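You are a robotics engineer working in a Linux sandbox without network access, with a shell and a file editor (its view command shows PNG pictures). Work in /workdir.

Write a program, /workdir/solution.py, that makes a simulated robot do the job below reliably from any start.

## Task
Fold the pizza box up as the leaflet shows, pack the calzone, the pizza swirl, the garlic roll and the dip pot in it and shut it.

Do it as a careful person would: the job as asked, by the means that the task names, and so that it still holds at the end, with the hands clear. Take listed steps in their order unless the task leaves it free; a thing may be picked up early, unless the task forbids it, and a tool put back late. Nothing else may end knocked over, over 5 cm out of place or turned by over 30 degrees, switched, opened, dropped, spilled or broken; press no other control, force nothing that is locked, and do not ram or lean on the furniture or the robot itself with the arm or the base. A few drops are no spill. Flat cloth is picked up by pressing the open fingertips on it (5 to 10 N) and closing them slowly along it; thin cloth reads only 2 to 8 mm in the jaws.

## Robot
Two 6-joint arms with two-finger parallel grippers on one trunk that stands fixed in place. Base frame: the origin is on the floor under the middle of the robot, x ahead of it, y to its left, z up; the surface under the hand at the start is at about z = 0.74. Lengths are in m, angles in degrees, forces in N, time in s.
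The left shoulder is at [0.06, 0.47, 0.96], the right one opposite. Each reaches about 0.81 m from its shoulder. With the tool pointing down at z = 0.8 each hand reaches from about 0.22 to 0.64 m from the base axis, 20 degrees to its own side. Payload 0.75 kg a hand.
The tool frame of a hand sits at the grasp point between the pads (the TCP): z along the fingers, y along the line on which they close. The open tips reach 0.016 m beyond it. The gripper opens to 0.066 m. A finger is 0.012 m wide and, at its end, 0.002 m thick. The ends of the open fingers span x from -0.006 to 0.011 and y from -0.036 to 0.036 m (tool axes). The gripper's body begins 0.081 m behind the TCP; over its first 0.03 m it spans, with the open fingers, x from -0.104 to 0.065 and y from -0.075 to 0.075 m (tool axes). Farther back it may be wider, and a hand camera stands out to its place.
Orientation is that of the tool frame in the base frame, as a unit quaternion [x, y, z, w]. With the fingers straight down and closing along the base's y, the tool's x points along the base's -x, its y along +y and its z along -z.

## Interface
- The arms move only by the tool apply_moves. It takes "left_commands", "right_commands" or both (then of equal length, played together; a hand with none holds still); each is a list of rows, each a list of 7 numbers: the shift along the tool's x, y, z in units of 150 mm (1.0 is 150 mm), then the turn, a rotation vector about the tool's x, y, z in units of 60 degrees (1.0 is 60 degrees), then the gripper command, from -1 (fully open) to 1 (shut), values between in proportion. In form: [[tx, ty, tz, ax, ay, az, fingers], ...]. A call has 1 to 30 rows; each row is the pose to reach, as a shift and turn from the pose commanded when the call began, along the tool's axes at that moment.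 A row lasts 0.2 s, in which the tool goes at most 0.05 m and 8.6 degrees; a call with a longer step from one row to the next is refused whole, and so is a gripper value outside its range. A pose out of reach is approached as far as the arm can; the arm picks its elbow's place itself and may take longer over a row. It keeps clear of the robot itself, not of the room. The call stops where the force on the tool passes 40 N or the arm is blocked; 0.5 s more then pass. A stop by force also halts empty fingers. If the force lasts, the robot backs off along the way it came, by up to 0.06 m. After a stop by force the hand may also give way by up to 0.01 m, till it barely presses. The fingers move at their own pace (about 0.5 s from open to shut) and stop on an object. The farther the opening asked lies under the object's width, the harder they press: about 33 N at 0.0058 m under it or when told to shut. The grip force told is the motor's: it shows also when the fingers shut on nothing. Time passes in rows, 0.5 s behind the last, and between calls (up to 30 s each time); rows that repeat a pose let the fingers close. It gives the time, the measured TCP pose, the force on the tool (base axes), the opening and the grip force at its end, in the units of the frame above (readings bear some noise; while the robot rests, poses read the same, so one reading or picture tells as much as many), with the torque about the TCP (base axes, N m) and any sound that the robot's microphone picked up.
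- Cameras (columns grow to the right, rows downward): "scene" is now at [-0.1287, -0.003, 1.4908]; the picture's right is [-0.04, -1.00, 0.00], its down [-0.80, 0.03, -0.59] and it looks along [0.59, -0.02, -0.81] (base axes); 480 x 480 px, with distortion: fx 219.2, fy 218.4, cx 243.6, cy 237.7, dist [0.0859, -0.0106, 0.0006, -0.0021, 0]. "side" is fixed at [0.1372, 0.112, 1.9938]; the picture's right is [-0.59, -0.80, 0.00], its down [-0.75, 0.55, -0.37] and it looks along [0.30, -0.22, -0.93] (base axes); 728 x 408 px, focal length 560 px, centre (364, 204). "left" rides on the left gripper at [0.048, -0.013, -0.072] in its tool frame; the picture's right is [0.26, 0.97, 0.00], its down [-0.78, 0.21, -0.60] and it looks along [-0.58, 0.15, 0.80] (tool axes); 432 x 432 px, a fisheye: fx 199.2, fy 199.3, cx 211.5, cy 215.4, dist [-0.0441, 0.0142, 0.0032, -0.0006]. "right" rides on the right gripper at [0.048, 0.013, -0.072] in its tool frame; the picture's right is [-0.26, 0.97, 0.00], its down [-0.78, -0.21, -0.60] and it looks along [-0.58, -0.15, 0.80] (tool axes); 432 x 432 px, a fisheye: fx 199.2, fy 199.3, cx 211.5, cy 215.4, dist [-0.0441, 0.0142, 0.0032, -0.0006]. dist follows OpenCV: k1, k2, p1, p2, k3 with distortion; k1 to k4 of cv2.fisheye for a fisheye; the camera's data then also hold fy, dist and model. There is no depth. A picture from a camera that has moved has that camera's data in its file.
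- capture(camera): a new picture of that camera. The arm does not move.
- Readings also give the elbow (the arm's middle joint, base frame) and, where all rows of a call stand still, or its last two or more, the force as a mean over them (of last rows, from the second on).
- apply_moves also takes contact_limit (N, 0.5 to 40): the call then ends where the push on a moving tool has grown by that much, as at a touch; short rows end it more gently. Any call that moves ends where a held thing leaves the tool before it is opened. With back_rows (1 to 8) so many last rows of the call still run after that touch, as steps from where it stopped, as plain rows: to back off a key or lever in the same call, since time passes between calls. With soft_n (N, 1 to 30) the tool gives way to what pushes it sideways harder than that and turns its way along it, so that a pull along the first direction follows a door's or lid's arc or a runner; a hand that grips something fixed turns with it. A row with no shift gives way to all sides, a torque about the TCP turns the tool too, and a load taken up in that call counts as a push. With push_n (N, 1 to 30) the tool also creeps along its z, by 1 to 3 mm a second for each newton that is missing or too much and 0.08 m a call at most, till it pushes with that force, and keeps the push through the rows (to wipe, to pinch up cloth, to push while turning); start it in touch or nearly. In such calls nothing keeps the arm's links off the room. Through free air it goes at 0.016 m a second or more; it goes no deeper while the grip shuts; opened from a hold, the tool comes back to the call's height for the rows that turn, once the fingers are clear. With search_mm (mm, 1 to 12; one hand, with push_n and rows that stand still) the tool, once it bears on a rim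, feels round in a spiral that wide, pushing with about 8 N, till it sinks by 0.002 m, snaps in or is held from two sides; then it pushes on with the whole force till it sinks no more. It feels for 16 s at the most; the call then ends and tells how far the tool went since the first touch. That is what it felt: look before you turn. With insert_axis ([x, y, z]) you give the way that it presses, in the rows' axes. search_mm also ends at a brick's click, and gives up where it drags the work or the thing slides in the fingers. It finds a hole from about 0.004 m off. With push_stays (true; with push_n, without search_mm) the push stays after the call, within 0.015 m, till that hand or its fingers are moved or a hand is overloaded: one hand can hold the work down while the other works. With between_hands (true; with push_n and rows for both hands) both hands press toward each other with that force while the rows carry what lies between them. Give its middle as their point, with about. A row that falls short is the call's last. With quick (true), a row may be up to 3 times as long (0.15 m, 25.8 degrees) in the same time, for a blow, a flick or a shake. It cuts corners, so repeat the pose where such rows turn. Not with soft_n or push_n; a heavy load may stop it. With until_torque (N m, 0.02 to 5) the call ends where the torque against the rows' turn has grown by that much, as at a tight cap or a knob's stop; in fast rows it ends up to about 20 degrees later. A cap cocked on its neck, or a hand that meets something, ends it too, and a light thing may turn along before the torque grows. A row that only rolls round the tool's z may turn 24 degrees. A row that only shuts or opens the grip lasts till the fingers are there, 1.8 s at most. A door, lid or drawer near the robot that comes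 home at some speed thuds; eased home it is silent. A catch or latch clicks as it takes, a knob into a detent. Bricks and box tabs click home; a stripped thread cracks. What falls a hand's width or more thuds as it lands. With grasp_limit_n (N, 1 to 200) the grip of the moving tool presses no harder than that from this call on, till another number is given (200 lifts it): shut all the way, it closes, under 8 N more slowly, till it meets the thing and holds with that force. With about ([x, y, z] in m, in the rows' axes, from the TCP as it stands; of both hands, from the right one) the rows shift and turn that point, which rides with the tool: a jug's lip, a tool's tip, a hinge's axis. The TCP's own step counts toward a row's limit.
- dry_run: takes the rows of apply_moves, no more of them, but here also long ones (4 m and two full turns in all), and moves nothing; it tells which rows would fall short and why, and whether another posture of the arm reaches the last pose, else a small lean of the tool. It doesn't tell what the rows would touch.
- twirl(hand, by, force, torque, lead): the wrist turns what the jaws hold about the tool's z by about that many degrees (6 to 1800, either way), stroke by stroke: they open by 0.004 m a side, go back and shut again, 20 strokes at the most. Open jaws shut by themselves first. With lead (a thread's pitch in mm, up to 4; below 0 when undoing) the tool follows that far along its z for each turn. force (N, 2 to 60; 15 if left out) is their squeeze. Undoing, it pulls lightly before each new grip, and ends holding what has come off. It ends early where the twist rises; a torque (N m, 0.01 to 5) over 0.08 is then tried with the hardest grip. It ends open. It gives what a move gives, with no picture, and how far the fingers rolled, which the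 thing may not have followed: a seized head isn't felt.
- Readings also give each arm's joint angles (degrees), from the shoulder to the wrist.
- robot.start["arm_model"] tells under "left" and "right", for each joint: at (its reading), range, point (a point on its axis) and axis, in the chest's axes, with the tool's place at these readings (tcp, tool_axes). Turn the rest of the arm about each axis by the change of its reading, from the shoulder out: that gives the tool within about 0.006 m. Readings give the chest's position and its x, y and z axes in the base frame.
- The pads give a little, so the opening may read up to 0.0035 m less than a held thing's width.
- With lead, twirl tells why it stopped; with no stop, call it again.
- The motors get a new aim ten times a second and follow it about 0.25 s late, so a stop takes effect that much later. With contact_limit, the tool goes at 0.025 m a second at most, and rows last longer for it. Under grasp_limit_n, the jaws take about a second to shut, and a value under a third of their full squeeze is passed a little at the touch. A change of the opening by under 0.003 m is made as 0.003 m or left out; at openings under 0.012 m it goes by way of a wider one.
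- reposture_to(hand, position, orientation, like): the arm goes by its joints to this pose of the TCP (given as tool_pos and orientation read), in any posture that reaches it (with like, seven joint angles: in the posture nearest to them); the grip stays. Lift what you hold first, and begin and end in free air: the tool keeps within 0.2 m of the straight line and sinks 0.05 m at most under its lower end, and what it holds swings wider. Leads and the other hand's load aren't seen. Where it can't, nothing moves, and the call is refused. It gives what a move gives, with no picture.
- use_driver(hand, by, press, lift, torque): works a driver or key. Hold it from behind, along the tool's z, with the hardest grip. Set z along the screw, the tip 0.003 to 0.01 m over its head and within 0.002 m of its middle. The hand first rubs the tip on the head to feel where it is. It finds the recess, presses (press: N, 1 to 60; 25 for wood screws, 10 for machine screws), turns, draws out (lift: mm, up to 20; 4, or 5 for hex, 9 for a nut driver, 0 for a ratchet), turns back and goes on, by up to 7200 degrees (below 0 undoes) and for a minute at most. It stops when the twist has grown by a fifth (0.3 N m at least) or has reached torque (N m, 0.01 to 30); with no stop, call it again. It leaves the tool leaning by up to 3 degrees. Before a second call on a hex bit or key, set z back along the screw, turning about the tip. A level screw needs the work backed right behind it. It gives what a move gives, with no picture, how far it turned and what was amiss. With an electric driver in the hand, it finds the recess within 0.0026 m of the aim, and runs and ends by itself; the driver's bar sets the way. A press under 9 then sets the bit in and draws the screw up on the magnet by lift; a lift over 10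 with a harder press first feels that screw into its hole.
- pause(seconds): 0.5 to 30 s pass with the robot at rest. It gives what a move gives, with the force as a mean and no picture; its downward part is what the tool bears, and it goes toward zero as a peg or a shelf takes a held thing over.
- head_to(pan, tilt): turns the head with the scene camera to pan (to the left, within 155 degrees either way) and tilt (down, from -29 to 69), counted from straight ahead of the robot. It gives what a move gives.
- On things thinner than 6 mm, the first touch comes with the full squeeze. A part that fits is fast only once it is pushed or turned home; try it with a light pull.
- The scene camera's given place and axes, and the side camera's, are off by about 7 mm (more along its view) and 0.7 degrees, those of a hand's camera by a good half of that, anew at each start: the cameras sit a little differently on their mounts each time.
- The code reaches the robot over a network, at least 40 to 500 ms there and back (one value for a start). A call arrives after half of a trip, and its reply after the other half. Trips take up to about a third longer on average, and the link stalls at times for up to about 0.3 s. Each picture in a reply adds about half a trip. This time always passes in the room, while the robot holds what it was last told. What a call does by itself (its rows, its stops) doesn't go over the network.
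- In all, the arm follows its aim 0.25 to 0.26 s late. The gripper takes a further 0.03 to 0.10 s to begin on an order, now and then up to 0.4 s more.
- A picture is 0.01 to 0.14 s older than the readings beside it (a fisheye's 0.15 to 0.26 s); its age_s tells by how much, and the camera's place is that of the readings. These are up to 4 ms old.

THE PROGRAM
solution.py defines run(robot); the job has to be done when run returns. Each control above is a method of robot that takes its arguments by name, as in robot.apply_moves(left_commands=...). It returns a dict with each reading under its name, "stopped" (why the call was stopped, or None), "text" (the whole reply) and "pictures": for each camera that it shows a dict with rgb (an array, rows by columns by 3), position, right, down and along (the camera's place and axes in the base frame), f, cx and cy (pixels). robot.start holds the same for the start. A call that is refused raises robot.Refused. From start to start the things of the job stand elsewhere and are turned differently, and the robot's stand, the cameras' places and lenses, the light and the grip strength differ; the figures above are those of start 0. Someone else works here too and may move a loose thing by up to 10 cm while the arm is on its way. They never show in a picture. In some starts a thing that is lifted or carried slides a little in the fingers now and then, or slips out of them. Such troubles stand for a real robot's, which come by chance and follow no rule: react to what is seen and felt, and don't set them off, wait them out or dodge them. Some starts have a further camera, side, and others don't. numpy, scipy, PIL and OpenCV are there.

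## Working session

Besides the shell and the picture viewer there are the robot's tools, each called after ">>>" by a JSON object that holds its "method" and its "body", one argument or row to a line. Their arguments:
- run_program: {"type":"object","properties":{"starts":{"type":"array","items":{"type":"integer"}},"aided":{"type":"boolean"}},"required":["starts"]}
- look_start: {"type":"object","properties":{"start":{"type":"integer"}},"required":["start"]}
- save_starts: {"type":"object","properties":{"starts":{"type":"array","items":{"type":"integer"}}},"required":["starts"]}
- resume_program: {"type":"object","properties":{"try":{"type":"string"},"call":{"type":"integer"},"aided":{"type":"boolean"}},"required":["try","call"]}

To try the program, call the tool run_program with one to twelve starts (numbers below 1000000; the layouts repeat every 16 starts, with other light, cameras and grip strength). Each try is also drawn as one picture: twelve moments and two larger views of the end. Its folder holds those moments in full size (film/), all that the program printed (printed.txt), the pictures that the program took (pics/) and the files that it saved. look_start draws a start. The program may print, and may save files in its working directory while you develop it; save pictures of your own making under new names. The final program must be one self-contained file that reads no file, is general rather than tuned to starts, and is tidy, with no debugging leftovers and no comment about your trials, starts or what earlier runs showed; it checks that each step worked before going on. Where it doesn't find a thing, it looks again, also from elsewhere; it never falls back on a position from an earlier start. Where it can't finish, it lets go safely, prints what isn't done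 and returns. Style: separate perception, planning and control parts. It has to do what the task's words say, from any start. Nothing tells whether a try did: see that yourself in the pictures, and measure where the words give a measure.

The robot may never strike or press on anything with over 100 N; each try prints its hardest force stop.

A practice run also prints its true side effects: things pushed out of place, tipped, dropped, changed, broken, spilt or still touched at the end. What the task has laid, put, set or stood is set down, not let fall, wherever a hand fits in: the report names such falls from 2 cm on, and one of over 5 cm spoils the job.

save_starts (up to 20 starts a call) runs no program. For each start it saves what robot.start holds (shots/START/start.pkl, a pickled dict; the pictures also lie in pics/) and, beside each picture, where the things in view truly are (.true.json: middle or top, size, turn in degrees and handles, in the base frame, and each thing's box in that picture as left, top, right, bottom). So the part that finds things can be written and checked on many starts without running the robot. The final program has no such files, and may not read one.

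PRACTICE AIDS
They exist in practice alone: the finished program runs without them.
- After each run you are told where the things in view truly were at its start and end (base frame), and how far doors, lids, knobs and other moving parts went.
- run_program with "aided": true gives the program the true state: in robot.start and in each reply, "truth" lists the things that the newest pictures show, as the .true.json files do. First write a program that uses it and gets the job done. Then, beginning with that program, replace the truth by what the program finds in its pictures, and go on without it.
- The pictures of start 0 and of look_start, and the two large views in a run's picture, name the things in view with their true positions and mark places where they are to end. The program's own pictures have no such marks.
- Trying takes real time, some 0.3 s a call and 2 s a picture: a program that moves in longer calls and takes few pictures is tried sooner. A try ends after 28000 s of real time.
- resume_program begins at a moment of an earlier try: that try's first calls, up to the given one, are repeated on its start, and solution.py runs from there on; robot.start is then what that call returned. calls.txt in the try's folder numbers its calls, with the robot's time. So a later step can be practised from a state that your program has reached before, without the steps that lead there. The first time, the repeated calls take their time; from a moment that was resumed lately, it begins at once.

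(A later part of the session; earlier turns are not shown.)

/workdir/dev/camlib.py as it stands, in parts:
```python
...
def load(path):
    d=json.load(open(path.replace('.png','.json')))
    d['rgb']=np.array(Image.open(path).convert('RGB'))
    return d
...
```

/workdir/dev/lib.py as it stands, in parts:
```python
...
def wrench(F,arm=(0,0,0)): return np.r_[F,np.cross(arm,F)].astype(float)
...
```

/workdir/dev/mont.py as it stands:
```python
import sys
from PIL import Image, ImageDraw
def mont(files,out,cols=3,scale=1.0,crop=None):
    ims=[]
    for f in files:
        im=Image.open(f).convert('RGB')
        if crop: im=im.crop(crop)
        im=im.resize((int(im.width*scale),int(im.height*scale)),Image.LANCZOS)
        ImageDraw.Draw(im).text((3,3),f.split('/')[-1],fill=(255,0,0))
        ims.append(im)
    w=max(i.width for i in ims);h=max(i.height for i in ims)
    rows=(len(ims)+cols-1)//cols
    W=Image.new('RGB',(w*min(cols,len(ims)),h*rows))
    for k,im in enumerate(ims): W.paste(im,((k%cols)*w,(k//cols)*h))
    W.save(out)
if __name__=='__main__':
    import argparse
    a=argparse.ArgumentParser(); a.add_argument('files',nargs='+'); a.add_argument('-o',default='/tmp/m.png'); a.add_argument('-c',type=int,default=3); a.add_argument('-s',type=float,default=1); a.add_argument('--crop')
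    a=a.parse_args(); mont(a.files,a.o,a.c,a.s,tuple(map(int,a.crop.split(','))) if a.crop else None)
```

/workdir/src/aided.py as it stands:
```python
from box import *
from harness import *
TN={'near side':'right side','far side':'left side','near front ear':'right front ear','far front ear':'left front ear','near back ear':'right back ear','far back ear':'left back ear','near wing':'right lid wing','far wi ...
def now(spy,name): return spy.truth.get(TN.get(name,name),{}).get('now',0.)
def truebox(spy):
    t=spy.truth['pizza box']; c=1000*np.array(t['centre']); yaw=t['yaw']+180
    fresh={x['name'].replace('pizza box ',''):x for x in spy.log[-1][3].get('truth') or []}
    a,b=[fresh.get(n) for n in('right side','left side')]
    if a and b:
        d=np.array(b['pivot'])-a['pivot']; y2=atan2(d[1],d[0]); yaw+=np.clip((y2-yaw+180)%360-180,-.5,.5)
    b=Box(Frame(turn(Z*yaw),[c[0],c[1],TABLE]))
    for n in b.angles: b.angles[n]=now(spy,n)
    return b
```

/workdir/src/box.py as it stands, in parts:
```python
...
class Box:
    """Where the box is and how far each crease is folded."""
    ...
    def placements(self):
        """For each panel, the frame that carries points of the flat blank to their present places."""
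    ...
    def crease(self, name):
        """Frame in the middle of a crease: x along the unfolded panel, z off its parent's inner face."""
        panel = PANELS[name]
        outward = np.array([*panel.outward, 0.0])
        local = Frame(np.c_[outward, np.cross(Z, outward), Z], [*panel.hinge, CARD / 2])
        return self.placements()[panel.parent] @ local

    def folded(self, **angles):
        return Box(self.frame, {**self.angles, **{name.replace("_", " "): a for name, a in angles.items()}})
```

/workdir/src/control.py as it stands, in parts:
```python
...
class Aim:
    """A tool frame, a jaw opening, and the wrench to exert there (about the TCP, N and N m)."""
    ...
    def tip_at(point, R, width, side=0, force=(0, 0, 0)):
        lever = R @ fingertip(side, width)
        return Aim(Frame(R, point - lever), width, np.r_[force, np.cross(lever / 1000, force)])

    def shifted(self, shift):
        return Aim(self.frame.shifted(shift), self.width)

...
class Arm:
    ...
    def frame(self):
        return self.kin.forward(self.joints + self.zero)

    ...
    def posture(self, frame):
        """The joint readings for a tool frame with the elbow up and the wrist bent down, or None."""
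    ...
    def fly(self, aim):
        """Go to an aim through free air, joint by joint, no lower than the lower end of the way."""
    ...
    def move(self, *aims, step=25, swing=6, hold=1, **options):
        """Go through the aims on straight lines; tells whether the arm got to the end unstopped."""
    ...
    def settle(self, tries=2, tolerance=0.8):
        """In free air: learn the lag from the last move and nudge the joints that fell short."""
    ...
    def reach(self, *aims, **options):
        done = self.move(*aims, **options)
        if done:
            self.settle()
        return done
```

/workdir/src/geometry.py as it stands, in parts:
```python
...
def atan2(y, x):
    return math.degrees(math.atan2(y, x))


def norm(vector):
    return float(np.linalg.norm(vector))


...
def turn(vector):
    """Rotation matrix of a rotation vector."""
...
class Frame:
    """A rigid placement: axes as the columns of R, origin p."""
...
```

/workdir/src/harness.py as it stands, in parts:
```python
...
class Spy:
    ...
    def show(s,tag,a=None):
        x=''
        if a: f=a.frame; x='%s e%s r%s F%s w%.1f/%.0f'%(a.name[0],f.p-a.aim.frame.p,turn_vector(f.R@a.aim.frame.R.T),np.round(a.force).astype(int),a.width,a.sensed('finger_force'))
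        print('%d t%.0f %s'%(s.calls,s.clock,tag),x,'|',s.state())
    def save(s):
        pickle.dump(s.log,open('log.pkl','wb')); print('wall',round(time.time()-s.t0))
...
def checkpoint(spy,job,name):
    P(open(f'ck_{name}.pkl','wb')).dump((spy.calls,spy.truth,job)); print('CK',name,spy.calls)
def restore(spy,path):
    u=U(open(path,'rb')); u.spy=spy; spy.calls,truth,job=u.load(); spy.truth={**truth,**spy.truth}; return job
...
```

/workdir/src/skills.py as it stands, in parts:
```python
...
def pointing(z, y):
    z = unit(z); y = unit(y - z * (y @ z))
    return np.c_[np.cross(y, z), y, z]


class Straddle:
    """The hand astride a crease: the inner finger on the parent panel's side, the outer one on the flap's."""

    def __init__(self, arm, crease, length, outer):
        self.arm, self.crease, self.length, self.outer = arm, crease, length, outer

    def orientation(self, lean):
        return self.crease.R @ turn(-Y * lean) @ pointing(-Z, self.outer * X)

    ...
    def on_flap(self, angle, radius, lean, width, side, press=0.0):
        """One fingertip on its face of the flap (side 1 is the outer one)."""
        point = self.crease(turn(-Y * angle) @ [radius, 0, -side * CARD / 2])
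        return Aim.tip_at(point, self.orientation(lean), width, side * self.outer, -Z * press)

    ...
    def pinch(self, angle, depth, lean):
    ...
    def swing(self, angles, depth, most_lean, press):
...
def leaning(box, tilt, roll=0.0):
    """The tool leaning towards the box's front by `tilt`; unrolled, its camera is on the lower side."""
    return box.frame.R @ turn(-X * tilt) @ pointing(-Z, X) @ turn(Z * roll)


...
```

```bash
cd /workdir; cat >> src/skills.py <<'E'


CREASE_STIFFNESS = 11.0


def crease_moment(angle):
    """The moment (N mm) that holds a full-length crease at this angle on its first folding."""
    return CREASE_STIFFNESS * (angle - max(0.0, 0.55 * (angle - 10)))


class RollOver:
    """One fingertip behind the front wall and the other behind the inner wall, rolling both over the ears."""

    def __init__(self, box, place, parity):
        self.box, self.place, self.parity = box, place, parity

    def aim(self, wall, top, wall_radius, inner_radius, most_tilt=58, width=None, share=1.0):
        at = self.box.folded(front_wall=wall, wall_top=top / 2, inner_wall=top / 2).placements()
        outer = at["front wall"]([self.place, 96.5 + wall_radius, 0])
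        inner = at["inner wall"]([self.place, 151.3 + inner_radius, 0])
        chord = self.box.frame.R.T @ (outer - inner)
        tilt = atan2(-chord[2], chord[1])
        R = leaning(self.box, min(tilt, most_tilt), 90 * self.parity)
        side = -int(np.sign(R[:, 1] @ self.box.frame.R[:, 1]))
        push = at["inner wall"].R[:, 2] * crease_moment(top / 2) / (inner_radius + 3) * share
        aim = Aim.tip_at(inner, R, norm(chord) if width is None else width, side, push)
        if tilt <= most_tilt:
            hinge, axis = self.box.frame([self.place, 96.5, 0]), self.box.frame.R[:, 0]
            lack = crease_moment(wall) * share - np.cross(inner - hinge, push) @ axis
            force = at["front wall"].R[:, 2] * max(lack, 0) / wall_radius
            aim.wrench += np.r_[force, np.cross((outer - aim.frame.p) / 1000, force)]
        return aim
E
cat > solution.py <<'E'
import sys; sys.path.insert(0,'/workdir/src')
from skills import *
from aided import *
def run(robot):
    spy=Spy(robot); L,R=restore(spy,'/workdir/runs/029_start9/ck_b.pkl'); spy.capture(camera='side')
    b=truebox(spy); at=Frame(p=[0,-40,0]); s=Straddle(R,b.crease('near side')@at,48.1,1)
    R.fly(s.on_flap(81,28,-8,30,-1).shifted(Z*70)); s.pinch(81,22,-8); spy.show('pinched',R)
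    L.fly(Aim.tip_at(np.array([270,120,TABLE+150]),leaning(b,55,90),0))
    place=Box(Frame(np.eye(3),[345,-160,TABLE]),b.angles)
    s.crease=(b.crease('near side')@at).shifted(Z*85); s.swing([82],22,55,0)
    s.crease=(place.crease('near side')@at).shifted(Z*85); s.swing([82],22,55,0); R.settle(); spy.capture(camera='side'); spy.show('lifted',R)
    ro=RollOver(place,-62,1); first=ro.aim(32,16,30,26,width=0,share=0)
    print(first.frame.p, L.posture(first.frame))
    L.reach(first.shifted([0,75,15])); L.reach(first.shifted([0,45,0]),first); spy.capture(camera='side'); spy.show('under',L)
    checkpoint(spy,(L,R),'a')
    s.crease=place.crease('near side')@at; s.swing([86],22,55,0); s.swing([86],22,55,8); spy.show('lowered',R)
    for w in [(45,28,30,27,58,0),(60,45,30,28,58,20),(72,60,32,30,58,50),(82,72,34,32),(90,84,35,33),(90,100,30,34),(90,120,24,35),(90,140,18,35),(90,160,14,35),(90,172,13,35),(90,180,13,35)]:
        L.move(ro.aim(*w),step=6,swing=3,hold=1,grasp_limit_n=200); spy.show(str(w[:2]),L)
        if w[1] in(60,100,160): spy.capture(camera='left')
    L.move(replace(L.aim,width=0),hold=4); spy.show('squeeze',L); spy.capture(camera='side')
    L.move(replace(L.aim,width=30,wrench=np.zeros(6)),hold=4); spy.show('open',L)
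    L.move(L.aim.shifted(Z*90)); spy.capture(camera='side'); spy.capture(camera='left'); spy.show('up',L)
    checkpoint(spy,(L,R),'b')
    spy.save()
E
cat > /tmp/o1.py <<'E'
import sys; sys.path.insert(0,'/workdir/src')
from skills import *
from aided import *
st=pickle.load(open('/workdir/shots/9/start.pkl','rb'))
class Rb: start=st; Refused=Exception
spy=Spy(Rb()); L,R=restore(spy,'/workdir/runs/029_start9/ck_b.pkl')
b=truebox(spy); place=Box(Frame(np.eye(3),[345,-160,TABLE]),b.angles)
for par in (1,-1):
  ro=RollOver(place,-62,par)
  for w in [(32,16,30,26,58,0),(45,28,30,27,58,0),(60,45,30,28,58,20),(72,60,32,30,58,50),(82,72,34,32),(90,84,35,33),(90,100,30,34),(90,120,24,35),(90,140,18,35),(90,160,14,35),(90,172,13,35),(90,180,13,35)]:
    a=ro.aim(*w); print(w[:2],a.frame.p,a.frame.R[:,0],round(math.degrees(math.acos(-a.frame.R[2,2]))),round(a.width),a.wrench[:3],L.posture(a.frame))
E
python3 /tmp/o1.py
```

```text
(32, 16) [280.5  14.5 798.1] [ 1.  0. -0.] 58 0 [ 0.  -2.3  2. ] [ 53.   35.5 116.9 123.5  38.  115.5]
(45, 28) [280.5  -3.1 815.1] [ 1.  0. -0.] 58 0 [ 0.  -4.1  1.3] [ 54.6  34.  114.1 120.6  35.  120.8]
(60, 45) [280.5 -25.5 817.2] [ 1.  0. -0.] 58 20 [ 0.  -5.4 -1.4] [ 56.5  35.5 109.7 119.5  32.6 124.2]
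(72, 60) [280.5 -42.1 804.4] [ 1.  0. -0.] 58 50 [ 0.  -4.7 -4.2] [ 57.8  39.  105.8 120.7  31.8 124. ]
(82, 72) [280.5 -60.5 803.2] [ 1.  0. -0.] 49 47 [ 0.  -6.1 -5.7] [ 60.4  39.3  98.1  95.1  21.7 151.6]
(90, 84) [280.5 -73.1 801.8] [ 1.  0. -0.] 31 45 [ 0.  -6.1 -7.4] [  64.    42.1   82.2   26.2   29.6 -138.2]
(90, 100) [280.5 -75.6 795.1] [ 1.  0. -0.] 24 44 [ 0.  -7.2 -8.2] [  65.1   45.2   75.    15.4   38.1 -127.4]
(90, 120) [280.5 -76.6 786.5] [ 1.  0. -0.] 16 40 [  0.  -11.1  -8.1] [  66.3   49.7   66.     8.    48.8 -120.3]
(90, 140) [280.5 -74.4 778.5] [ 1.  0. -0.] 12 32 [  0.  -20.4  -6.9] [  66.9   52.7   61.     4.9   54.8 -117.7]
(90, 160) [280.5 -70.5 772.8] [ 1.  0. -0.] 8 22 [  0.  -33.9  -4.1] [  67.3   55.1   56.8    2.7   60.2 -116. ]
(90, 172) [280.5 -67.9 771. ] [ 1.  0. -0.] 5 14 [  0.  -39.8  -1.8] [  67.6   57.1   52.9    1.2   64.8 -114.9]
(90, 180) [280.5 -66.5 770.6] [ 1.  0. -0.] 1 10 [  0.  -40.7   0. ] [  68.1   60.    47.1   -0.3   71.1 -113.9]
(32, 16) [285.5  14.5 798.1] [-1.  0. -0.] 58 0 [ 0.  -2.3  2. ] [ 52.3  35.7 116.2 122.1  38.  -63.5]
(45, 28) [285.5  -3.1 815.1] [-1.  0. -0.] 58 0 [ 0.  -4.1  1.3] [ 54.   34.3 113.3 119.2  35.1 -58.1]
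(60, 45) [285.5 -25.5 817.2] [-1.  0. -0.] 58 20 [ 0.  -5.4 -1.4] [ 55.9  35.8 108.9 118.   32.8 -54.7]
(72, 60) [285.5 -42.1 804.4] [-1.  0. -0.] 58 50 [ 0.  -4.7 -4.2] [ 57.2  39.3 105.1 119.2  31.9 -54.8]
(82, 72) [285.5 -60.5 803.2] [-1.  0. -0.] 49 47 [ 0.  -6.1 -5.7] [ 59.8  39.6  97.3  93.5  22.2 -27.1]
(90, 84) [285.5 -73.1 801.8] [-1.  0. -0.] 31 45 [ 0.  -6.1 -7.4] [63.4 42.5 81.4 26.4 30.2 41.3]
(90, 100) [285.5 -75.6 795.1] [-1.  0. -0.] 24 44 [ 0.  -7.2 -8.2] [64.6 45.7 74.2 15.6 38.7 52. ]
(90, 120) [285.5 -76.6 786.5] [-1.  0. -0.] 16 40 [  0.  -11.1  -8.1] [65.8 50.2 65.1  8.2 49.4 59.2]
(90, 140) [285.5 -74.4 778.5] [-1.  0. -0.] 12 32 [  0.  -20.4  -6.9] [66.4 53.2 60.   5.1 55.4 61.8]
(90, 160) [285.5 -70.5 772.8] [-1.  0. -0.] 8 22 [  0.  -33.9  -4.1] [66.8 55.6 55.7  2.9 60.8 63.5]
(90, 172) [285.5 -67.9 771. ] [-1.  0. -0.] 5 14 [  0.  -39.8  -1.8] [67.1 57.7 51.8  1.3 65.5 64.6]
(90, 180) [285.5 -66.5 770.6] [-1.  0. -0.] 1 10 [  0.  -40.7   0. ] [67.6 60.6 45.8 -0.2 71.8 65.6]
```

```bash
cd /workdir; python3 - <<'E'
s=open('src/skills.py').read()
i=s.index('    def aim(self, wall, top'); 
s=s[:i]+'''    def aim(self, wall, top, radius, tilt, width=None, share=1.0):
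        """Without a given width, the jaws open just so far that the outer finger backs the front wall."""
        at = self.box.folded(front_wall=wall, wall_top=top / 2, inner_wall=top / 2).placements()
        inner, hinge = at["inner wall"]([self.place, 151.3 + radius, 0]), at["front wall"]([self.place, 96.5, 0])
        R = leaning(self.box, tilt, 90 * self.parity)
        side = -int(np.sign(R[:, 1] @ self.box.frame.R[:, 1]))
        across, normal = -side * R[:, 1], at["front wall"].R[:, 2]
        push = at["inner wall"].R[:, 2] * crease_moment(top / 2) / (radius + 3) * share
        if width is not None:
            return Aim.tip_at(inner, R, width, side, push)
        width = (hinge - inner) @ normal / (across @ normal)
        aim = Aim.tip_at(inner, R, width, side, push)
        lever = norm(inner + across * width - hinge) if tilt > 91 - wall else 46
        lack = crease_moment(wall) * share - np.cross(inner - hinge, push) @ self.box.frame.R[:, 0]
        force, outer = normal * max(lack, 0) / lever, hinge + at["front wall"].R[:, 1] * lever
        aim.wrench += np.r_[force, np.cross((outer - aim.frame.p) / 1000, force)]
        return aim
'''
open('src/skills.py','w').write(s)
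s=open('solution.py').read()
s=s.replace("ro=RollOver(place,-62,1); first=ro.aim(32,16,30,26,width=0,share=0)","ro=RollOver(place,-62,-1); first=ro.aim(32,16,26,55,0,0)").replace("leaning(b,55,90)","leaning(b,55,-90)")
W="[(45,28,27,55,0),(60,45,28,55,20),(72,60,30,52,50),(82,72,32,45),(90,84,33,28),(90,100,34,10),(90,120,35,0),(90,140,35,0),(90,160,35,0),(90,172,35,0),(90,180,35,0)]"
import re
s=re.sub(r"for w in \[.*\]:","for w in "+W+":",s)
open('solution.py','w').write(s)
s=open('/tmp/o1.py').read()
s=re.sub(r"for w in \[.*\]:","for w in "+W+":",s).replace('(1,-1)','(-1,)')
open('/tmp/o1.py','w').write(s)
E
python3 /tmp/o1.py
```

```text
(45, 28) [285.5  -3.6 815.8] [-1.  0. -0.] 55 0 [ 0.  -4.1  1.3] [ 54.5  33.3 112.3 114.1  31.5 -52.6]
(60, 45) [285.5 -25.5 818.2] [-1.  0. -0.] 55 20 [ 0.  -5.4 -1.4] [ 56.4  34.9 107.9 112.1  29.4 -48.5]
(72, 60) [285.5 -40.9 807.2] [-1.  0. -0.] 52 50 [ 0.  -4.7 -4.2] [ 58.   37.4 103.2 105.5  25.6 -40.7]
(82, 72) [285.5 -61.  806.1] [-1.  0. -0.] 45 44 [ 0.  -5.6 -5.8] [60.5 39.  95.  76.1 20.7 -9.4]
(90, 84) [285.5 -73.8 803.4] [-1.  0. -0.] 28 44 [ 0.  -5.4 -7.4] [63.9 43.2 78.6 21.  34.1 46.7]
(90, 100) [285.5 -79.4 801.7] [-1.  0. -0.] 10 41 [ 0.  -4.5 -8.2] [66.9 53.5 54.3  3.8 62.4 63.4]
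(90, 120) [285.5 -81.1 792.8] [-1.  0.  0.] 0 38 [ 0.  -3.1 -8.1] [68.3 65.7 31.3 -0.7 82.3 66.5]
(90, 140) [285.5 -77.7 782.1] [-1.  0.  0.] 0 31 [ 0.  -2.5 -6.9] [68.2 64.9 35.  -0.7 79.4 66.4]
(90, 160) [285.5 -72.7 774.5] [-1.  0.  0.] 0 21 [ 0.  -2.  -4.1] [68.  63.6 39.1 -0.7 76.7 66.2]
(90, 172) [285.5 -69.2 771.7] [-1.  0.  0.] 0 14 [ 0.  -1.7 -1.8] [67.8 62.6 41.5 -0.7 75.2 66. ]
(90, 180) [285.5 -66.8 770.7] [-1.  0.  0.] 0 10 [ 0.  -1.5 -0. ] [67.8 62.  43.1 -0.7 74.3 66. ]
```

>>> {"method": "resume_program", "body": {
  "try": "029_start9",
  "call": 354,
  "aided": true
}}

```text
start 9: the program crashed; ended at 633 s after 31 calls; force stops 2, the hardest at 40 N; side effects: pizza box right side is still touched; pizza box inner is still touched; picture: runs/030_start9/film.png
truly, at the start (base frame, m): pizza box middle [0.403, -0.21, 0.741], turned 172.0 degrees; calzone middle [0.349, 0.12, 0.762], turned -84.0 degrees; pizza box inside top [0.403, -0.211, 0.743], turned 172.0 degrees; pizza swirl middle [0.429, 0.12, 0.76], turned -50.0 degrees; garlic roll middle [0.509, 0.121, 0.762], turned -90.0 degrees; dip pot middle [0.587, 0.122, 0.762], turned -80.0 degrees; cooling board middle [0.469, 0.121, 0.745], turned -90.0 degrees; folded class t-shirt middle [0.426, 0.323, 0.791], turned -90.0 degrees; pizza box right front ear middle [0.307, -0.072, 0.741], turned to -0.0 degrees (shut 90.0, open 0.0); folded class t-shirt middle [0.428, 0.33, 0.771], turned -89.0 degrees; pizza box right side middle [0.289, -0.193, 0.741], turned to 0.0 degrees (shut 90.0, open 0.0); pizza box inner wall middle [0.429, -0.036, 0.741], turned to 0.0 degrees (shut 90.0, open 0.0); folded class t-shirt middle [0.416, 0.324, 0.75], turned -91.0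 degrees; pizza box wall top middle [0.425, -0.063, 0.741], turned to -0.0 degrees (shut 90.0, open 0.0); pizza box front wall middle [0.421, -0.09, 0.741], turned to -0.0 degrees (shut 90.0, open 0.0); pizza box right back ear middle [0.272, -0.312, 0.741], turned to 0.0 degrees (shut 90.0, open 0.0)
truly, at the end (base frame, m): pizza box middle [0.376, -0.218, 0.741], turned 172.0 degrees; calzone middle [0.348, 0.122, 0.762], turned -84.0 degrees; pizza box inside top [0.376, -0.22, 0.743], turned 172.0 degrees; pizza swirl middle [0.428, 0.122, 0.76], turned -50.0 degrees; garlic roll middle [0.508, 0.123, 0.762], turned -90.0 degrees; dip pot middle [0.586, 0.123, 0.762], turned -80.0 degrees; pizza box right side middle [0.284, -0.205, 0.766], turned to 86.9 degrees (shut 90.0, open 0.0); pizza box right front ear middle [0.326, -0.116, 0.767], turned to 88.4 degrees (shut 90.0, open 0.0); pizza box inner wall middle [0.395, -0.083, 0.809], turned to 2.2 degrees (shut 90.0, open 0.0); pizza box wall top middle [0.393, -0.095, 0.785], turned to 2.5 degrees (shut 90.0, open 0.0); pizza box front wall middle [0.391, -0.11, 0.762], turned to 57.7 degrees (shut 90.0, open 0.0); pizza box right back ear middle [0.298, -0.303, 0.767], turned to 87.1 degrees (shut 90.0, open 0.0); pizza box left front ear middle [0.456, -0.134, 0.771], turned to 87.3 degrees (shut 90.0, open 0.0); pizza box back wall middle [0.359, -0.338, 0.742], turned to 0.0 degrees (shut 90.0, open 0.0); pizza box left side middle [0.472, -0.231, 0.765], turned to 78.8 degrees (shut 90.0, open 0.0); pizza box left back ear middle [0.432, -0.321, 0.77], turned to 87.8 degrees (shut 90.0, open 0.0)
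truly, parts that move: pizza box right front ear turns from 90 (shut) to 0 (open) degrees: -0 at the start, -5.9 to 167.2 on the way, 88.4 at the end; pizza box right side turns from 90 (shut) to 0 (open) degrees: 0 at the start, 0 to 89 on the way, 86.9 at the end; pizza box inner wall turns from 90 (shut) to 0 (open) degrees: 0 at the start, 0 to 6.9 on the way, 2.2 at the end; pizza box wall top turns from 90 (shut) to 0 (open) degrees: -0 at the start, -0.1 to 7.7 on the way, 2.5 at the end; pizza box front wall turns from 90 (shut) to 0 (open) degrees: -0 at the start, -3.1 to 77.9 on the way, 57.7 at the end; pizza box right back ear turns from 90 (shut) to 0 (open) degrees: 0 at the start, -5.2 to 161.6 on the way, 87.1 at the end; pizza box left front ear turns from 90 (shut) to 0 (open) degrees: -1 at the start, -1.4 to 163.3 on the way, 87.3 at the end; pizza box left side turns from 90 (shut) to 0 (open) degrees: 78.2 at the start, 78.2 to 90.3 on the way, 78.8 at the end
27
CK a 376
378 t623 lowered r e[ 6.1 -2.8 -0.1] r[-0.1 -0.6 -1. ] F[-1 -5 10] w2.0/29 | fS=79 fBE=88 fFE=86 FW=35 WT=7 IW=6 nS=85 fW=6 nBE=87 nFE=86 nW=10 box 351 -168 741 yaw -3 tilt 0
379 t625 (45, 28) l e[-14.1  -7.3  -4.5] r[-0.4  0.9 -1.3] F[ 0  3 -2] w0.0/23 | fS=79 fBE=88 fFE=86 FW=52 WT=7 IW=6 nS=85 fW=6 nBE=87 nFE=86 nW=10 box 351 -168 741 yaw -2 tilt 0
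380 t627 (60, 45) l e[-17.1  -8.9   1.5] r[-0.7  0.4 -2. ] F[-4 10  4] w20.4/0 | fS=79 fBE=88 fFE=87 FW=78 WT=6 IW=5 nS=85 fW=6 nBE=87 nFE=88 nW=10 box 351 -167 741 yaw -2 tilt 0
381 t628 (72, 60) l e[-1.9  5.5 -1.4] r[ 0.4 -1.  -1.4] F[-8 35 14] w48.3/0 | fS=79 fBE=88 fFE=87 FW=78 WT=5 IW=4 nS=87 fW=6 nBE=87 nFE=88 nW=10 box 356 -177 742 yaw -2 tilt 0
STOP 383 stopped in row 2 (left hand): the force on the tool passed its limit at 40 N (the readings are from after the 
383 t630 (82, 72) l e[0. 0. 0.] r[0. 0. 0.] F[ 2 -2  0] w49.6/0 | fS=79 fBE=88 fFE=87 FW=77 WT=4 IW=4 nS=86 fW=6 nBE=87 nFE=88 nW=10 box 358 -181 742 yaw -3 tilt 0
STOP 384 stopped in row 6 (left hand): the force on the tool passed its limit at 40 N (the readings are from after the 
  TEXT 384 left hand out of reach, approached as far as the arm can: row 5 (row 5: the arm would meet the other arm; short by 0.004 m and 2.0 degrees)
384 t632 (90, 84) l e[0. 0. 0.] r[0. 0. 0.] F[ 2 -3  0] w43.2/0 | fS=79 fBE=88 fFE=87 FW=64 WT=3 IW=2 nS=87 fW=6 nBE=87 nFE=88 nW=10 box 369 -203 742 yaw -6 tilt 0
  TEXT 385 left hand out of reach, approached as far as the arm can: row 4 (row 4: the arm would meet the other arm; short by 0.003 m and 1.0 degrees)
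Traceback (most recent call last):
  File "solution.py", line 18, in run
    L.move(ro.aim(*w),step=6,swing=3,hold=1,grasp_limit_n=200); spy.show(str(w[:2]),L)
    ~~~~~~^^^^^^^^^^^^^^^^^^^^^^^^^^^^^^^^^^^^^^^^^^^^^^^^^^^^
  File "/workdir/src/control.py", line 143, in move
    return self.play(path, angles, hold, **options)
           ~~~~~~~~~^^^^^^^^^^^^^^^^^^^^^^^^^^^^^^^
  File "/workdir/src/control.py", line 154, in play
    return self.send(rows + rows[-1:] * hold, **options)
           ~~~~~~~~~^^^^^^^^^^^^^^^^^^^^^^^^^^^^^^^^^^^^
  File "/workdir/src/control.py", line 175, in send
    raise Failure(f"the {self.name} arm fell short")
geometry.Failure: the left arm fell short
```

```bash
cd /workdir; head -8 runs/030_start9/printed.txt; ls runs/030_start9/pics runs/030_start9/film; python3 dev/mont.py runs/030_start9/pics/*side.png -c 2 -s 1
```

```text
363 t601 pinched r e[-0.2 -0.3  0.4] r[-0.  -0.  -0.2] F[-3 -2  1] w2.0/30 | fS=79 fBE=88 fFE=86 nS=82 fW=6 nBE=87 nFE=86 nW=10 box 377 -224 742 yaw 1 tilt 0
369 t612 lifted r e[0.2 1.  0.9] r[ 0.2  0.  -0.2] F[-3 -4 -3] w2.0/30 | fS=79 fBE=88 fFE=86 nS=59 fW=6 nBE=87 nFE=86 nW=10 box 339 -160 791 yaw 0 tilt 24
[285.5  14.1 798.8] [ 52.9  34.6 115.3 118.   34.2 -58.9]
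376 t620 under l e[-0.9 -1.5  0.5] r[-0.4 -0.1 -0.5] F[-4  5 -2] w0.0/23 | fS=79 fBE=88 fFE=86 FW=10 BW=-2 WT=7 IW=6 nS=55 fW=6 nBE=87 nFE=86 nW=10 box 342 -174 788 yaw -5 tilt 27
CK a 376
378 t623 lowered r e[ 6.1 -2.8 -0.1] r[-0.1 -0.6 -1. ] F[-1 -5 10] w2.0/29 | fS=79 fBE=88 fFE=86 FW=35 WT=7 IW=6 nS=85 fW=6 nBE=87 nFE=86 nW=10 box 351 -168 741 yaw -3 tilt 0
379 t625 (45, 28) l e[-14.1  -7.3  -4.5] r[-0.4  0.9 -1.3] F[ 0  3 -2] w0.0/23 | fS=79 fBE=88 fFE=86 FW=52 WT=7 IW=6 nS=85 fW=6 nBE=87 nFE=86 nW=10 box 351 -168 741 yaw -2 tilt 0
380 t627 (60, 45) l e[-17.1  -8.9   1.5] r[-0.7  0.4 -2. ] F[-4 10  4] w20.4/0 | fS=79 fBE=88 fFE=87 FW=78 WT=6 IW=5 nS=85 fW=6 nBE=87 nFE=88 nW=10 box 351 -167 741 yaw -2 tilt 0
runs/030_start9/film:
00_440s.png
01_464s.png
02_464s.png
03_491s.png
04_520s.png
05_520s.png
06_549s.png
07_549s.png
08_578s.png
09_608s.png
10_608s.png
11_633s.png

runs/030_start9/pics:
406_side.json
406_side.png
407_side.json
407_side.png
422_side.json
422_side.png
429_side.json
429_side.png
435_left.json
435_left.png
```

View /workdir/runs/030_start9/film.png

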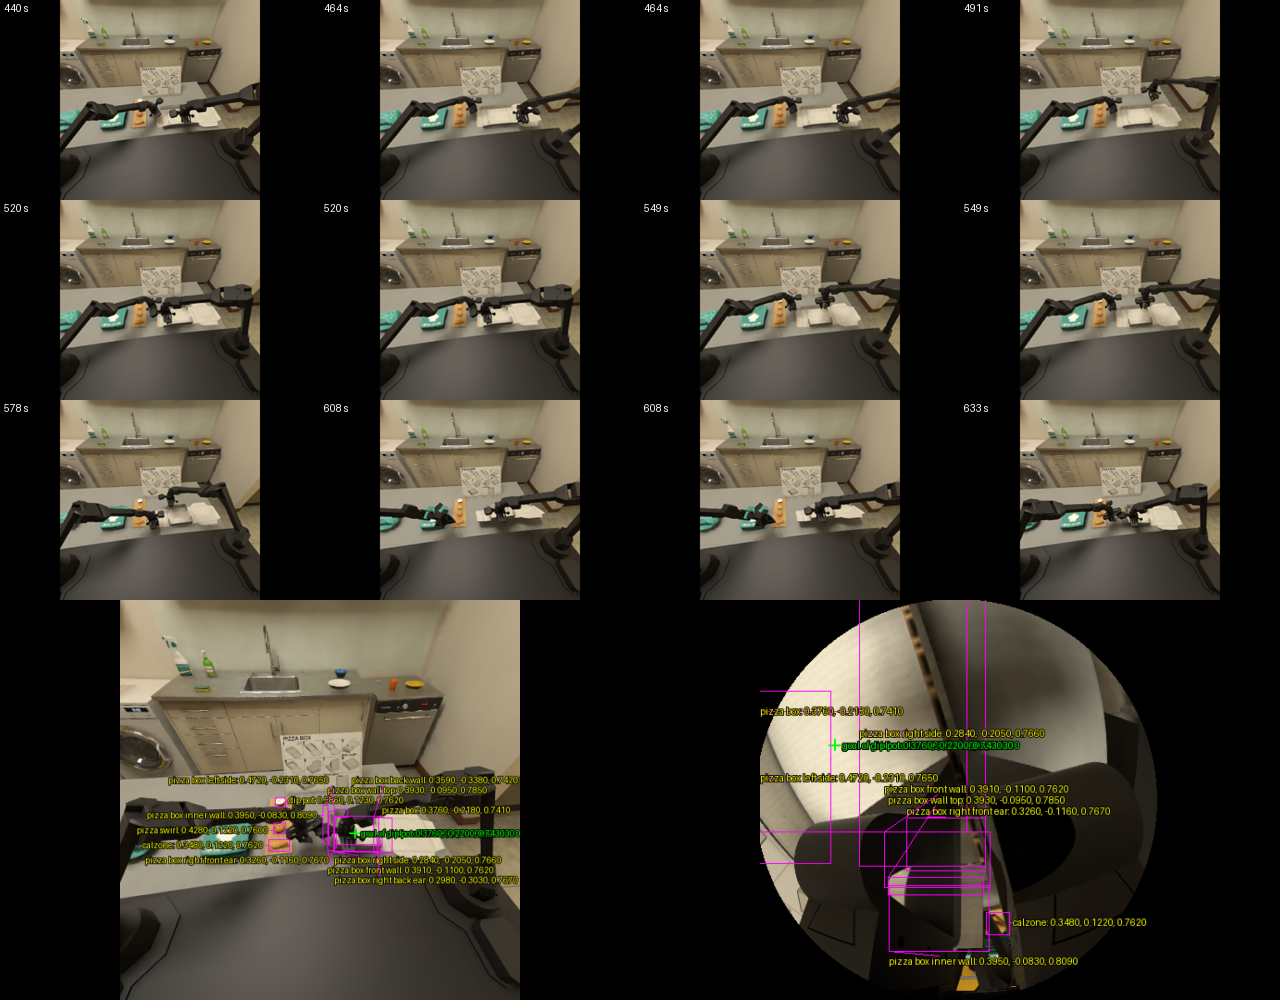

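```bash
cd /workdir; python3 - <<'E'
import cv2, numpy as np
a=cv2.imread('runs/030_start9/pics/435_left.png'); b=cv2.imread('runs/030_start9/pics/429_side.png'); c=cv2.imread('runs/030_start9/film/11_633s.png')
print(a.shape,b.shape,c.shape)
a=cv2.resize(a,(700,700),interpolation=cv2.INTER_CUBIC); c=cv2.resize(c[140:290,250:400],(700,700),interpolation=cv2.INTER_CUBIC)
cv2.imwrite('/tmp/m.png',np.hstack([a,c]))
E
tail -30 runs/030_start9/calls.txt | cut -c1-250
```

```text
(432, 432, 3) (408, 728, 3) (400, 640, 3)
356 591.4 s apply_moves
357 592.7 s apply_moves
358 593.8 s apply_moves
359 594.9 s apply_moves
360 596.6 s apply_moves
361 597.7 s apply_moves
362 598.8 s apply_moves
363 601.3 s apply_moves
364 606.4 s apply_moves
365 608.1 s apply_moves
366 609.6 s apply_moves
367 610.7 s apply_moves
368 611.8 s apply_moves
369 612.0 s capture
370 613.8 s apply_moves
371 614.9 s apply_moves
372 616.0 s apply_moves
373 617.7 s apply_moves
374 618.8 s apply_moves
375 619.9 s apply_moves
376 620.1 s capture
377 621.9 s apply_moves
378 623.0 s apply_moves
379 624.9 s apply_moves
380 626.7 s apply_moves
381 628.4 s apply_moves
382 628.6 s capture
383 629.7 s apply_moves
384 631.6 s apply_moves
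385 633.2 s apply_moves
```

View /tmp/m.png

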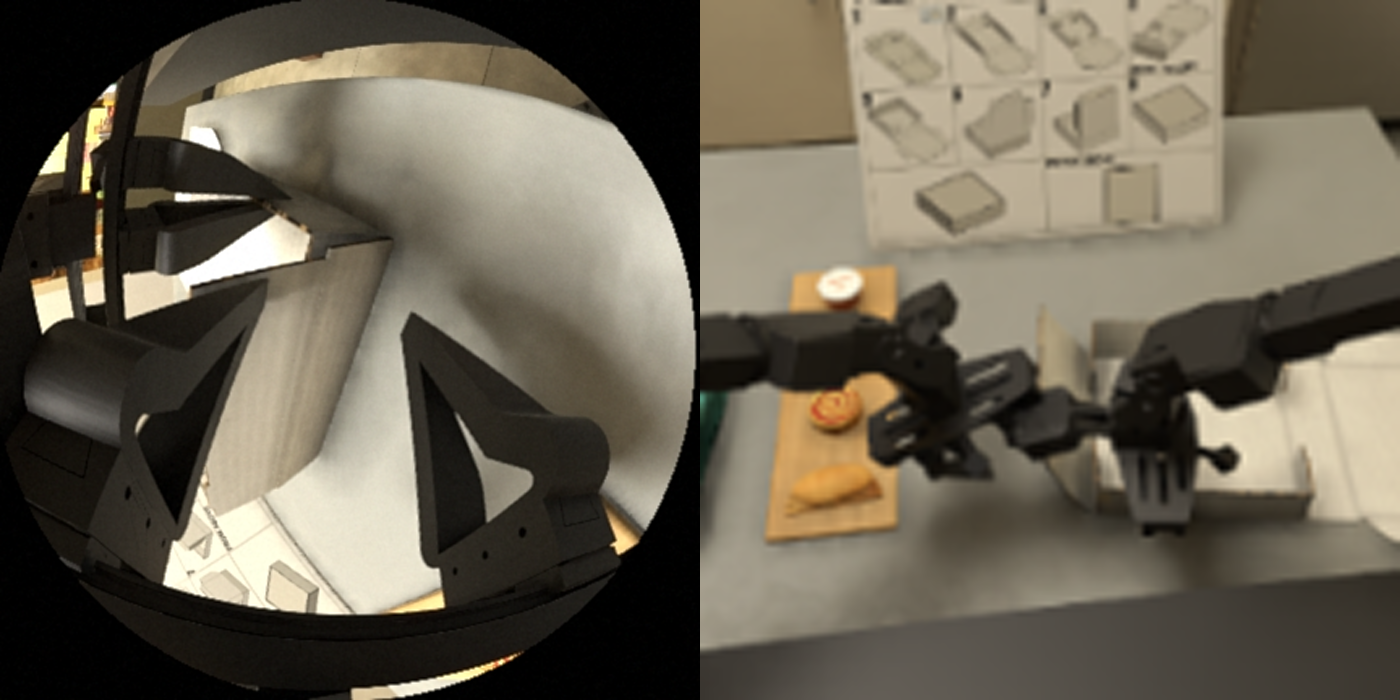

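```bash
cd /workdir; sed -i 's/CREASE_STIFFNESS = 11.0/CREASE_STIFFNESS = 3.0/' src/skills.py; python3 - <<'E'
s=open('src/skills.py').read()
s=s.replace('''    def __init__(self, arm, crease, length, outer):
        self.arm, self.crease, self.length, self.outer = arm, crease, length, outer

    def orientation(self, lean):
        return self.crease.R @ turn(-Y * lean) @ pointing(-Z, self.outer * X)''','''    def __init__(self, arm, crease, length, outer, slant=0.0):
        self.arm, self.crease, self.length, self.outer, self.slant = arm, crease, length, outer, slant

    def orientation(self, lean):
        return self.crease.R @ turn(-Y * lean) @ turn(-X * self.slant) @ pointing(-Z, self.outer * X)''')
open('src/skills.py','w').write(s)
E
cat > solution.py <<'E'
import sys; sys.path.insert(0,'/workdir/src')
from skills import *
from aided import *
def run(robot):
    spy=Spy(robot)
    try: go(spy)
    finally: spy.save()
def go(spy):
    L,R=restore(spy,'/workdir/runs/029_start9/ck_b.pkl'); spy.capture(camera='side')
    b=truebox(spy); at=Frame(p=[0,58,0]); s=Straddle(R,b.crease('near side')@at,48.1,1,20)
    R.fly(s.on_flap(81,28,-8,30,-1).shifted(Z*70)); s.pinch(81,22,-8); spy.show('pinched',R)
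    L.fly(Aim.tip_at(np.array([270,120,TABLE+150]),leaning(b,55,-90),0))
    place=Box(Frame(np.eye(3),[345,-160,TABLE]),b.angles)
    s.crease=(place.crease('near side')@at); s.swing([82],22,55,0)
    s.crease=(place.crease('near side')@at).shifted([5,0,85]); s.swing([82],22,55,0); R.settle(); spy.capture(camera='side'); spy.show('lifted',R)
    ro=RollOver(place,-60,-1); first=ro.aim(30,14,26,55,0,0)
    L.reach(first.shifted([0,75,15])); L.reach(first.shifted([0,45,-3]),first.shifted([0,0,-3])); spy.capture(camera='side'); spy.show('under',L)
    s.crease=place.crease('near side')@at; s.swing([86],22,55,0); s.swing([86],22,55,8); spy.show('lowered',R)
    checkpoint(spy,(L,R),'a')
    for w in [(45,24,30,55,0),(60,40,32,55,20),(72,56,32,52,50),(82,72,32,45),(90,84,33,28),(90,100,34,10),(90,120,35,0),(90,140,35,0),(90,160,35,0),(90,172,35,0),(90,180,35,0)]:
        L.move(ro.aim(*w),step=6,swing=3,hold=2,grasp_limit_n=200); spy.show(str(w[:2]),L)
        if w[1] in(72,100,160): spy.capture(camera='left'); spy.capture(camera='side')
    L.move(replace(L.aim,width=0),hold=4); spy.show('squeeze',L); spy.capture(camera='side')
    L.move(replace(L.aim,width=30,wrench=np.zeros(6)),hold=4); spy.show('open',L)
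    L.move(L.aim.shifted([0,40,90])); spy.capture(camera='side'); spy.capture(camera='left'); spy.show('up',L)
    checkpoint(spy,(L,R),'b')
E
```

```text
(no output)
```

>>> {"method": "resume_program", "body": {
  "try": "029_start9",
  "call": 354,
  "aided": true
}}

```text
start 9: the program ran to its end; ended at 649 s after 45 calls; force stops 0; side effects: pizza box right side is still touched; picture: runs/031_start9/film.png
truly, at the start (base frame, m): pizza box middle [0.403, -0.21, 0.741], turned 172.0 degrees; calzone middle [0.349, 0.12, 0.762], turned -84.0 degrees; pizza box inside top [0.403, -0.211, 0.743], turned 172.0 degrees; pizza swirl middle [0.429, 0.12, 0.76], turned -50.0 degrees; garlic roll middle [0.509, 0.121, 0.762], turned -90.0 degrees; dip pot middle [0.587, 0.122, 0.762], turned -80.0 degrees; cooling board middle [0.469, 0.121, 0.745], turned -90.0 degrees; folded class t-shirt middle [0.426, 0.323, 0.791], turned -90.0 degrees; pizza box right front ear middle [0.307, -0.072, 0.741], turned to -0.0 degrees (shut 90.0, open 0.0); folded class t-shirt middle [0.428, 0.33, 0.771], turned -89.0 degrees; pizza box right side middle [0.289, -0.193, 0.741], turned to 0.0 degrees (shut 90.0, open 0.0); pizza box inner wall middle [0.429, -0.036, 0.741], turned to 0.0 degrees (shut 90.0, open 0.0); folded class t-shirt middle [0.416, 0.324, 0.75], turned -91.0 degrees; pizza box wall top middle [0.425, -0.063, 0.741], turned to -0.0 degrees (shut 90.0, open 0.0); pizza box front wall middle [0.421, -0.09, 0.741], turned to -0.0 degrees (shut 90.0, open 0.0); pizza box right back ear middle [0.272, -0.312, 0.741], turned to 0.0 degrees (shut 90.0, open 0.0)
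truly, at the end (base frame, m): pizza box middle [0.354, -0.166, 0.741], turned 179.0 degrees; calzone middle [0.348, 0.122, 0.762], turned -84.0 degrees; pizza box inside top [0.354, -0.167, 0.743], turned 179.0 degrees; pizza swirl middle [0.428, 0.122, 0.76], turned -50.0 degrees; garlic roll middle [0.508, 0.123, 0.762], turned -90.0 degrees; dip pot middle [0.586, 0.123, 0.762], turned -80.0 degrees; pizza box right back ear middle [0.285, -0.259, 0.767], turned to 87.1 degrees (shut 90.0, open 0.0); pizza box right side middle [0.26, -0.163, 0.766], turned to 85.5 degrees (shut 90.0, open 0.0); pizza box inner wall middle [0.357, -0.044, 0.807], turned to 5.7 degrees (shut 90.0, open 0.0); pizza box right front ear middle [0.292, -0.069, 0.768], turned to 86.2 degrees (shut 90.0, open 0.0); pizza box wall top middle [0.357, -0.038, 0.781], turned to 49.7 degrees (shut 90.0, open 0.0); pizza box front wall middle [0.357, -0.053, 0.76], turned to 48.4 degrees (shut 90.0, open 0.0); pizza box back wall middle [0.351, -0.287, 0.742], turned to 0.2 degrees (shut 90.0, open 0.0); pizza box left front ear middle [0.423, -0.072, 0.771], turned to 85.3 degrees (shut 90.0, open 0.0); pizza box left back ear middle [0.421, -0.262, 0.77], turned to 87.8 degrees (shut 90.0, open 0.0); pizza box right lid wing middle [0.242, -0.402, 0.745], turned to 10.2 degrees (shut 90.0, open 0.0)
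truly, parts that move: pizza box right front ear turns from 90 (shut) to 0 (open) degrees: -0 at the start, -0 to 144.7 on the way, 86.2 at the end; pizza box right side turns from 90 (shut) to 0 (open) degrees: 0 at the start, 0 to 86.4 on the way, 85.5 at the end; pizza box inner wall turns from 90 (shut) to 0 (open) degrees: 0 at the start, 0 to 19 on the way, 5.7 at the end; pizza box wall top turns from 90 (shut) to 0 (open) degrees: -0 at the start, -0 to 89.6 on the way, 49.7 at the end; pizza box front wall turns from 90 (shut) to 0 (open) degrees: -0 at the start, -0 to 93.9 on the way, 48.4 at the end; pizza box right back ear turns from 90 (shut) to 0 (open) degrees: 0 at the start, 0 to 87.1 on the way, 87.1 at the end; pizza box left front ear turns from 90 (shut) to 0 (open) degrees: 86.2 at the start, 85.3 to 121.4 on the way, 85.3 at the end; pizza box left side turns from 90 (shut) to 0 (open) degrees: 79.4 at the start, 79.3 to 79.4 on the way, 79.3 at the end
r[ 0.9  0.  -1.5] F[ 0  3 -9] w0.0/24 | fS=79 fBE=88 fFE=86 FW=45 WT=7 IW=6 nS=85 fW=6 nBE=87 nFE=86 nW=10 box 353 -165 741 yaw -1 tilt 0
378 t625 (60, 40) l e[-8.6 -4.2  0.6] r[-0.1 -0.5 -1.8] F[-4  9  3] w20.1/0 | fS=79 fBE=88 fFE=86 FW=74 WT=6 IW=5 nS=85 fW=6 nBE=87 nFE=87 nW=10 box 353 -165 741 yaw -1 tilt 0
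379 t627 (72, 56) l e[-9.1 -3.5 -0.2] r[-0.1 -0.7 -1.7] F[-4 10  4] w49.6/0 | fS=79 fBE=88 fFE=92 FW=91 WT=7 IW=6 nS=85 fW=6 nBE=87 nFE=94 nW=10 box 353 -165 741 yaw -1 tilt 0
380 t629 (82, 72) l e[-4.9 -1.  -0.2] r[ 0.1 -0.6 -1.4] F[-3 13  6] w42.8/0 | fS=79 fBE=88 fFE=109 FW=94 WT=32 IW=12 nS=84 fW=6 nBE=87 nFE=142 nW=10 box 353 -165 741 yaw -1 tilt 0
383 t632 (90, 84) l e[-4.6 -0.5  1.5] r[ 0.3 -0.7 -1.5] F[-4 15  6] w42.8/0 | fS=79 fBE=88 fFE=113 FW=94 WT=59 IW=11 nS=84 fW=6 nBE=87 nFE=145 nW=10 box 353 -165 741 yaw -1 tilt 0
384 t634 (90, 100) l e[-4.3 -0.4  7.4] r[ 0.4 -0.2 -1.3] F[-7 23 12] w41.5/0 | fS=79 fBE=88 fFE=116 FW=94 WT=64 IW=14 nS=84 fW=6 nBE=87 nFE=140 nW=10 box 353 -165 741 yaw -1 tilt 0
387 t637 (90, 120) l e[-4.3 -3.8 18.3] r[-0.3 -0.7 -1.3] F[-6 19 18] w36.7/0 | fS=79 fBE=88 fFE=118 FW=93 WT=65 IW=16 nS=84 fW=6 nBE=87 nFE=135 nW=10 box 354 -166 741 yaw -1 tilt 0
388 t638 (90, 140) l e[-4.3 -8.4 27. ] r[-2.  -1.3 -1.3] F[ 2 -6 23] w33.0/0 | fS=79 fBE=88 fFE=118 FW=93 WT=66 IW=19 nS=84 fW=6 nBE=87 nFE=128 nW=10 box 354 -166 741 yaw -1 tilt 0
389 t640 (90, 160) l e[ -4.5 -13.4  33.7] r[-3.  -1.5 -1.2] F[ 1 -8 25] w23.8/6 | fS=79 fBE=88 fFE=118 FW=92 WT=76 IW=9 nS=85 fW=6 nBE=87 nFE=124 nW=10 box 354 -166 741 yaw -1 tilt 0
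392 t642 (90, 172) l e[ -4.2 -16.   36.3] r[-3.2 -1.6 -1.2] F[  3 -12  26] w15.6/2 | fS=79 fBE=88 fFE=121 FW=92 WT=80 IW=5 nS=86 fW=6 nBE=87 nFE=125 nW=10 box 354 -166 741 yaw -1 tilt 0
393 t643 (90, 180) l e[ -4.  -16.2  37. ] r[-3.5 -1.7 -1.1] F[  2 -13  26] w9.9/3 | fS=79 fBE=88 fFE=121 FW=92 WT=80 IW=5 nS=86 fW=6 nBE=87 nFE=125 nW=10 box 354 -166 741 yaw -1 tilt 0
394 t645 squeeze l e[ -3.2 -15.1  36.5] r[-3.2 -1.6 -0.9] F[ 0 -7 26] w0.0/23 | fS=79 fBE=88 fFE=121 FW=92 WT=82 IW=4 nS=86 fW=6 nBE=87 nFE=126 nW=10 box 354 -166 741 yaw -1 tilt 0
396 t647 open l e[ -3.  -17.   37.4] r[-3.8 -1.9 -1.1] F[-1 -4 24] w28.6/0 | fS=79 fBE=88 fFE=110 FW=80 WT=90 IW=7 nS=86 fW=6 nBE=87 nFE=113 nW=10 box 354 -166 741 yaw -1 tilt 0
399 t648 up l e[ -1.9   5.6 -14.1] r[ 1.9  0.3 -0.2] F[  6 -16  -3] w29.9/0 | fS=79 fBE=88 fFE=85 FW=48 WT=50 IW=6 nS=86 fW=6 nBE=87 nFE=86 nW=10 box 354 -166 741 yaw -1 tilt 0
CK b 399
wall 37
```

```bash
cd /workdir; cat runs/031_start9/printed.txt | head -14
```

```text
361 t599 pinched r e[1.5 1.5 2.5] r[ 0.7 -0.7 -0.2] F[-7 -3  5] w2.0/30 | fS=79 fBE=88 fFE=86 nS=81 fW=6 nBE=87 nFE=86 nW=10 box 380 -223 742 yaw 1 tilt 0
367 t610 lifted r e[-0.5  0.3 -0.5] r[-0.1 -0.3  0.1] F[-4 -6 -1] w2.0/30 | fS=79 fBE=88 fFE=86 nS=59 fW=6 nBE=87 nFE=86 nW=10 box 344 -162 787 yaw 0 tilt 23
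374 t618 under l e[-3.1  1.5 -3.2] r[ 0.3  0.  -0.8] F[ 2 -3 -4] w0.0/23 | fS=79 fBE=88 fFE=86 FW=12 BW=-3 WT=8 IW=7 nS=62 fW=6 nBE=87 nFE=86 nW=10 box 348 -172 786 yaw -4 tilt 22
376 t621 lowered r e[ 4.9 -1.   2.7] r[ 0.2 -0.6 -0.7] F[-3 -4 12] w2.0/30 | fS=79 fBE=88 fFE=86 FW=25 BW=1 WT=8 IW=7 nS=85 fW=6 nBE=87 nFE=86 nW=10 box 355 -166 743 yaw -2 tilt 1
CK a 376
377 t623 (45, 24) l e[ -9.5  -0.9 -10.2] r[ 0.9  0.  -1.5] F[ 0  3 -9] w0.0/24 | fS=79 fBE=88 fFE=86 FW=45 WT=7 IW=6 nS=85 fW=6 nBE=87 nFE=86 nW=10 box 353 -165 741 yaw -1 tilt 0
378 t625 (60, 40) l e[-8.6 -4.2  0.6] r[-0.1 -0.5 -1.8] F[-4  9  3] w20.1/0 | fS=79 fBE=88 fFE=86 FW=74 WT=6 IW=5 nS=85 fW=6 nBE=87 nFE=87 nW=10 box 353 -165 741 yaw -1 tilt 0
379 t627 (72, 56) l e[-9.1 -3.5 -0.2] r[-0.1 -0.7 -1.7] F[-4 10  4] w49.6/0 | fS=79 fBE=88 fFE=92 FW=91 WT=7 IW=6 nS=85 fW=6 nBE=87 nFE=94 nW=10 box 353 -165 741 yaw -1 tilt 0
380 t629 (82, 72) l e[-4.9 -1.  -0.2] r[ 0.1 -0.6 -1.4] F[-3 13  6] w42.8/0 | fS=79 fBE=88 fFE=109 FW=94 WT=32 IW=12 nS=84 fW=6 nBE=87 nFE=142 nW=10 box 353 -165 741 yaw -1 tilt 0
383 t632 (90, 84) l e[-4.6 -0.5  1.5] r[ 0.3 -0.7 -1.5] F[-4 15  6] w42.8/0 | fS=79 fBE=88 fFE=113 FW=94 WT=59 IW=11 nS=84 fW=6 nBE=87 nFE=145 nW=10 box 353 -165 741 yaw -1 tilt 0
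384 t634 (90, 100) l e[-4.3 -0.4  7.4] r[ 0.4 -0.2 -1.3] F[-7 23 12] w41.5/0 | fS=79 fBE=88 fFE=116 FW=94 WT=64 IW=14 nS=84 fW=6 nBE=87 nFE=140 nW=10 box 353 -165 741 yaw -1 tilt 0
387 t637 (90, 120) l e[-4.3 -3.8 18.3] r[-0.3 -0.7 -1.3] F[-6 19 18] w36.7/0 | fS=79 fBE=88 fFE=118 FW=93 WT=65 IW=16 nS=84 fW=6 nBE=87 nFE=135 nW=10 box 354 -166 741 yaw -1 tilt 0
388 t638 (90, 140) l e[-4.3 -8.4 27. ] r[-2.  -1.3 -1.3] F[ 2 -6 23] w33.0/0 | fS=79 fBE=88 fFE=118 FW=93 WT=66 IW=19 nS=84 fW=6 nBE=87 nFE=128 nW=10 box 354 -166 741 yaw -1 tilt 0
389 t640 (90, 160) l e[ -4.5 -13.4  33.7] r[-3.  -1.5 -1.2] F[ 1 -8 25] w23.8/6 | fS=79 fBE=88 fFE=118 FW=92 WT=76 IW=9 nS=85 fW=6 nBE=87 nFE=124 nW=10 box 354 -166 741 yaw -1 tilt 0
```

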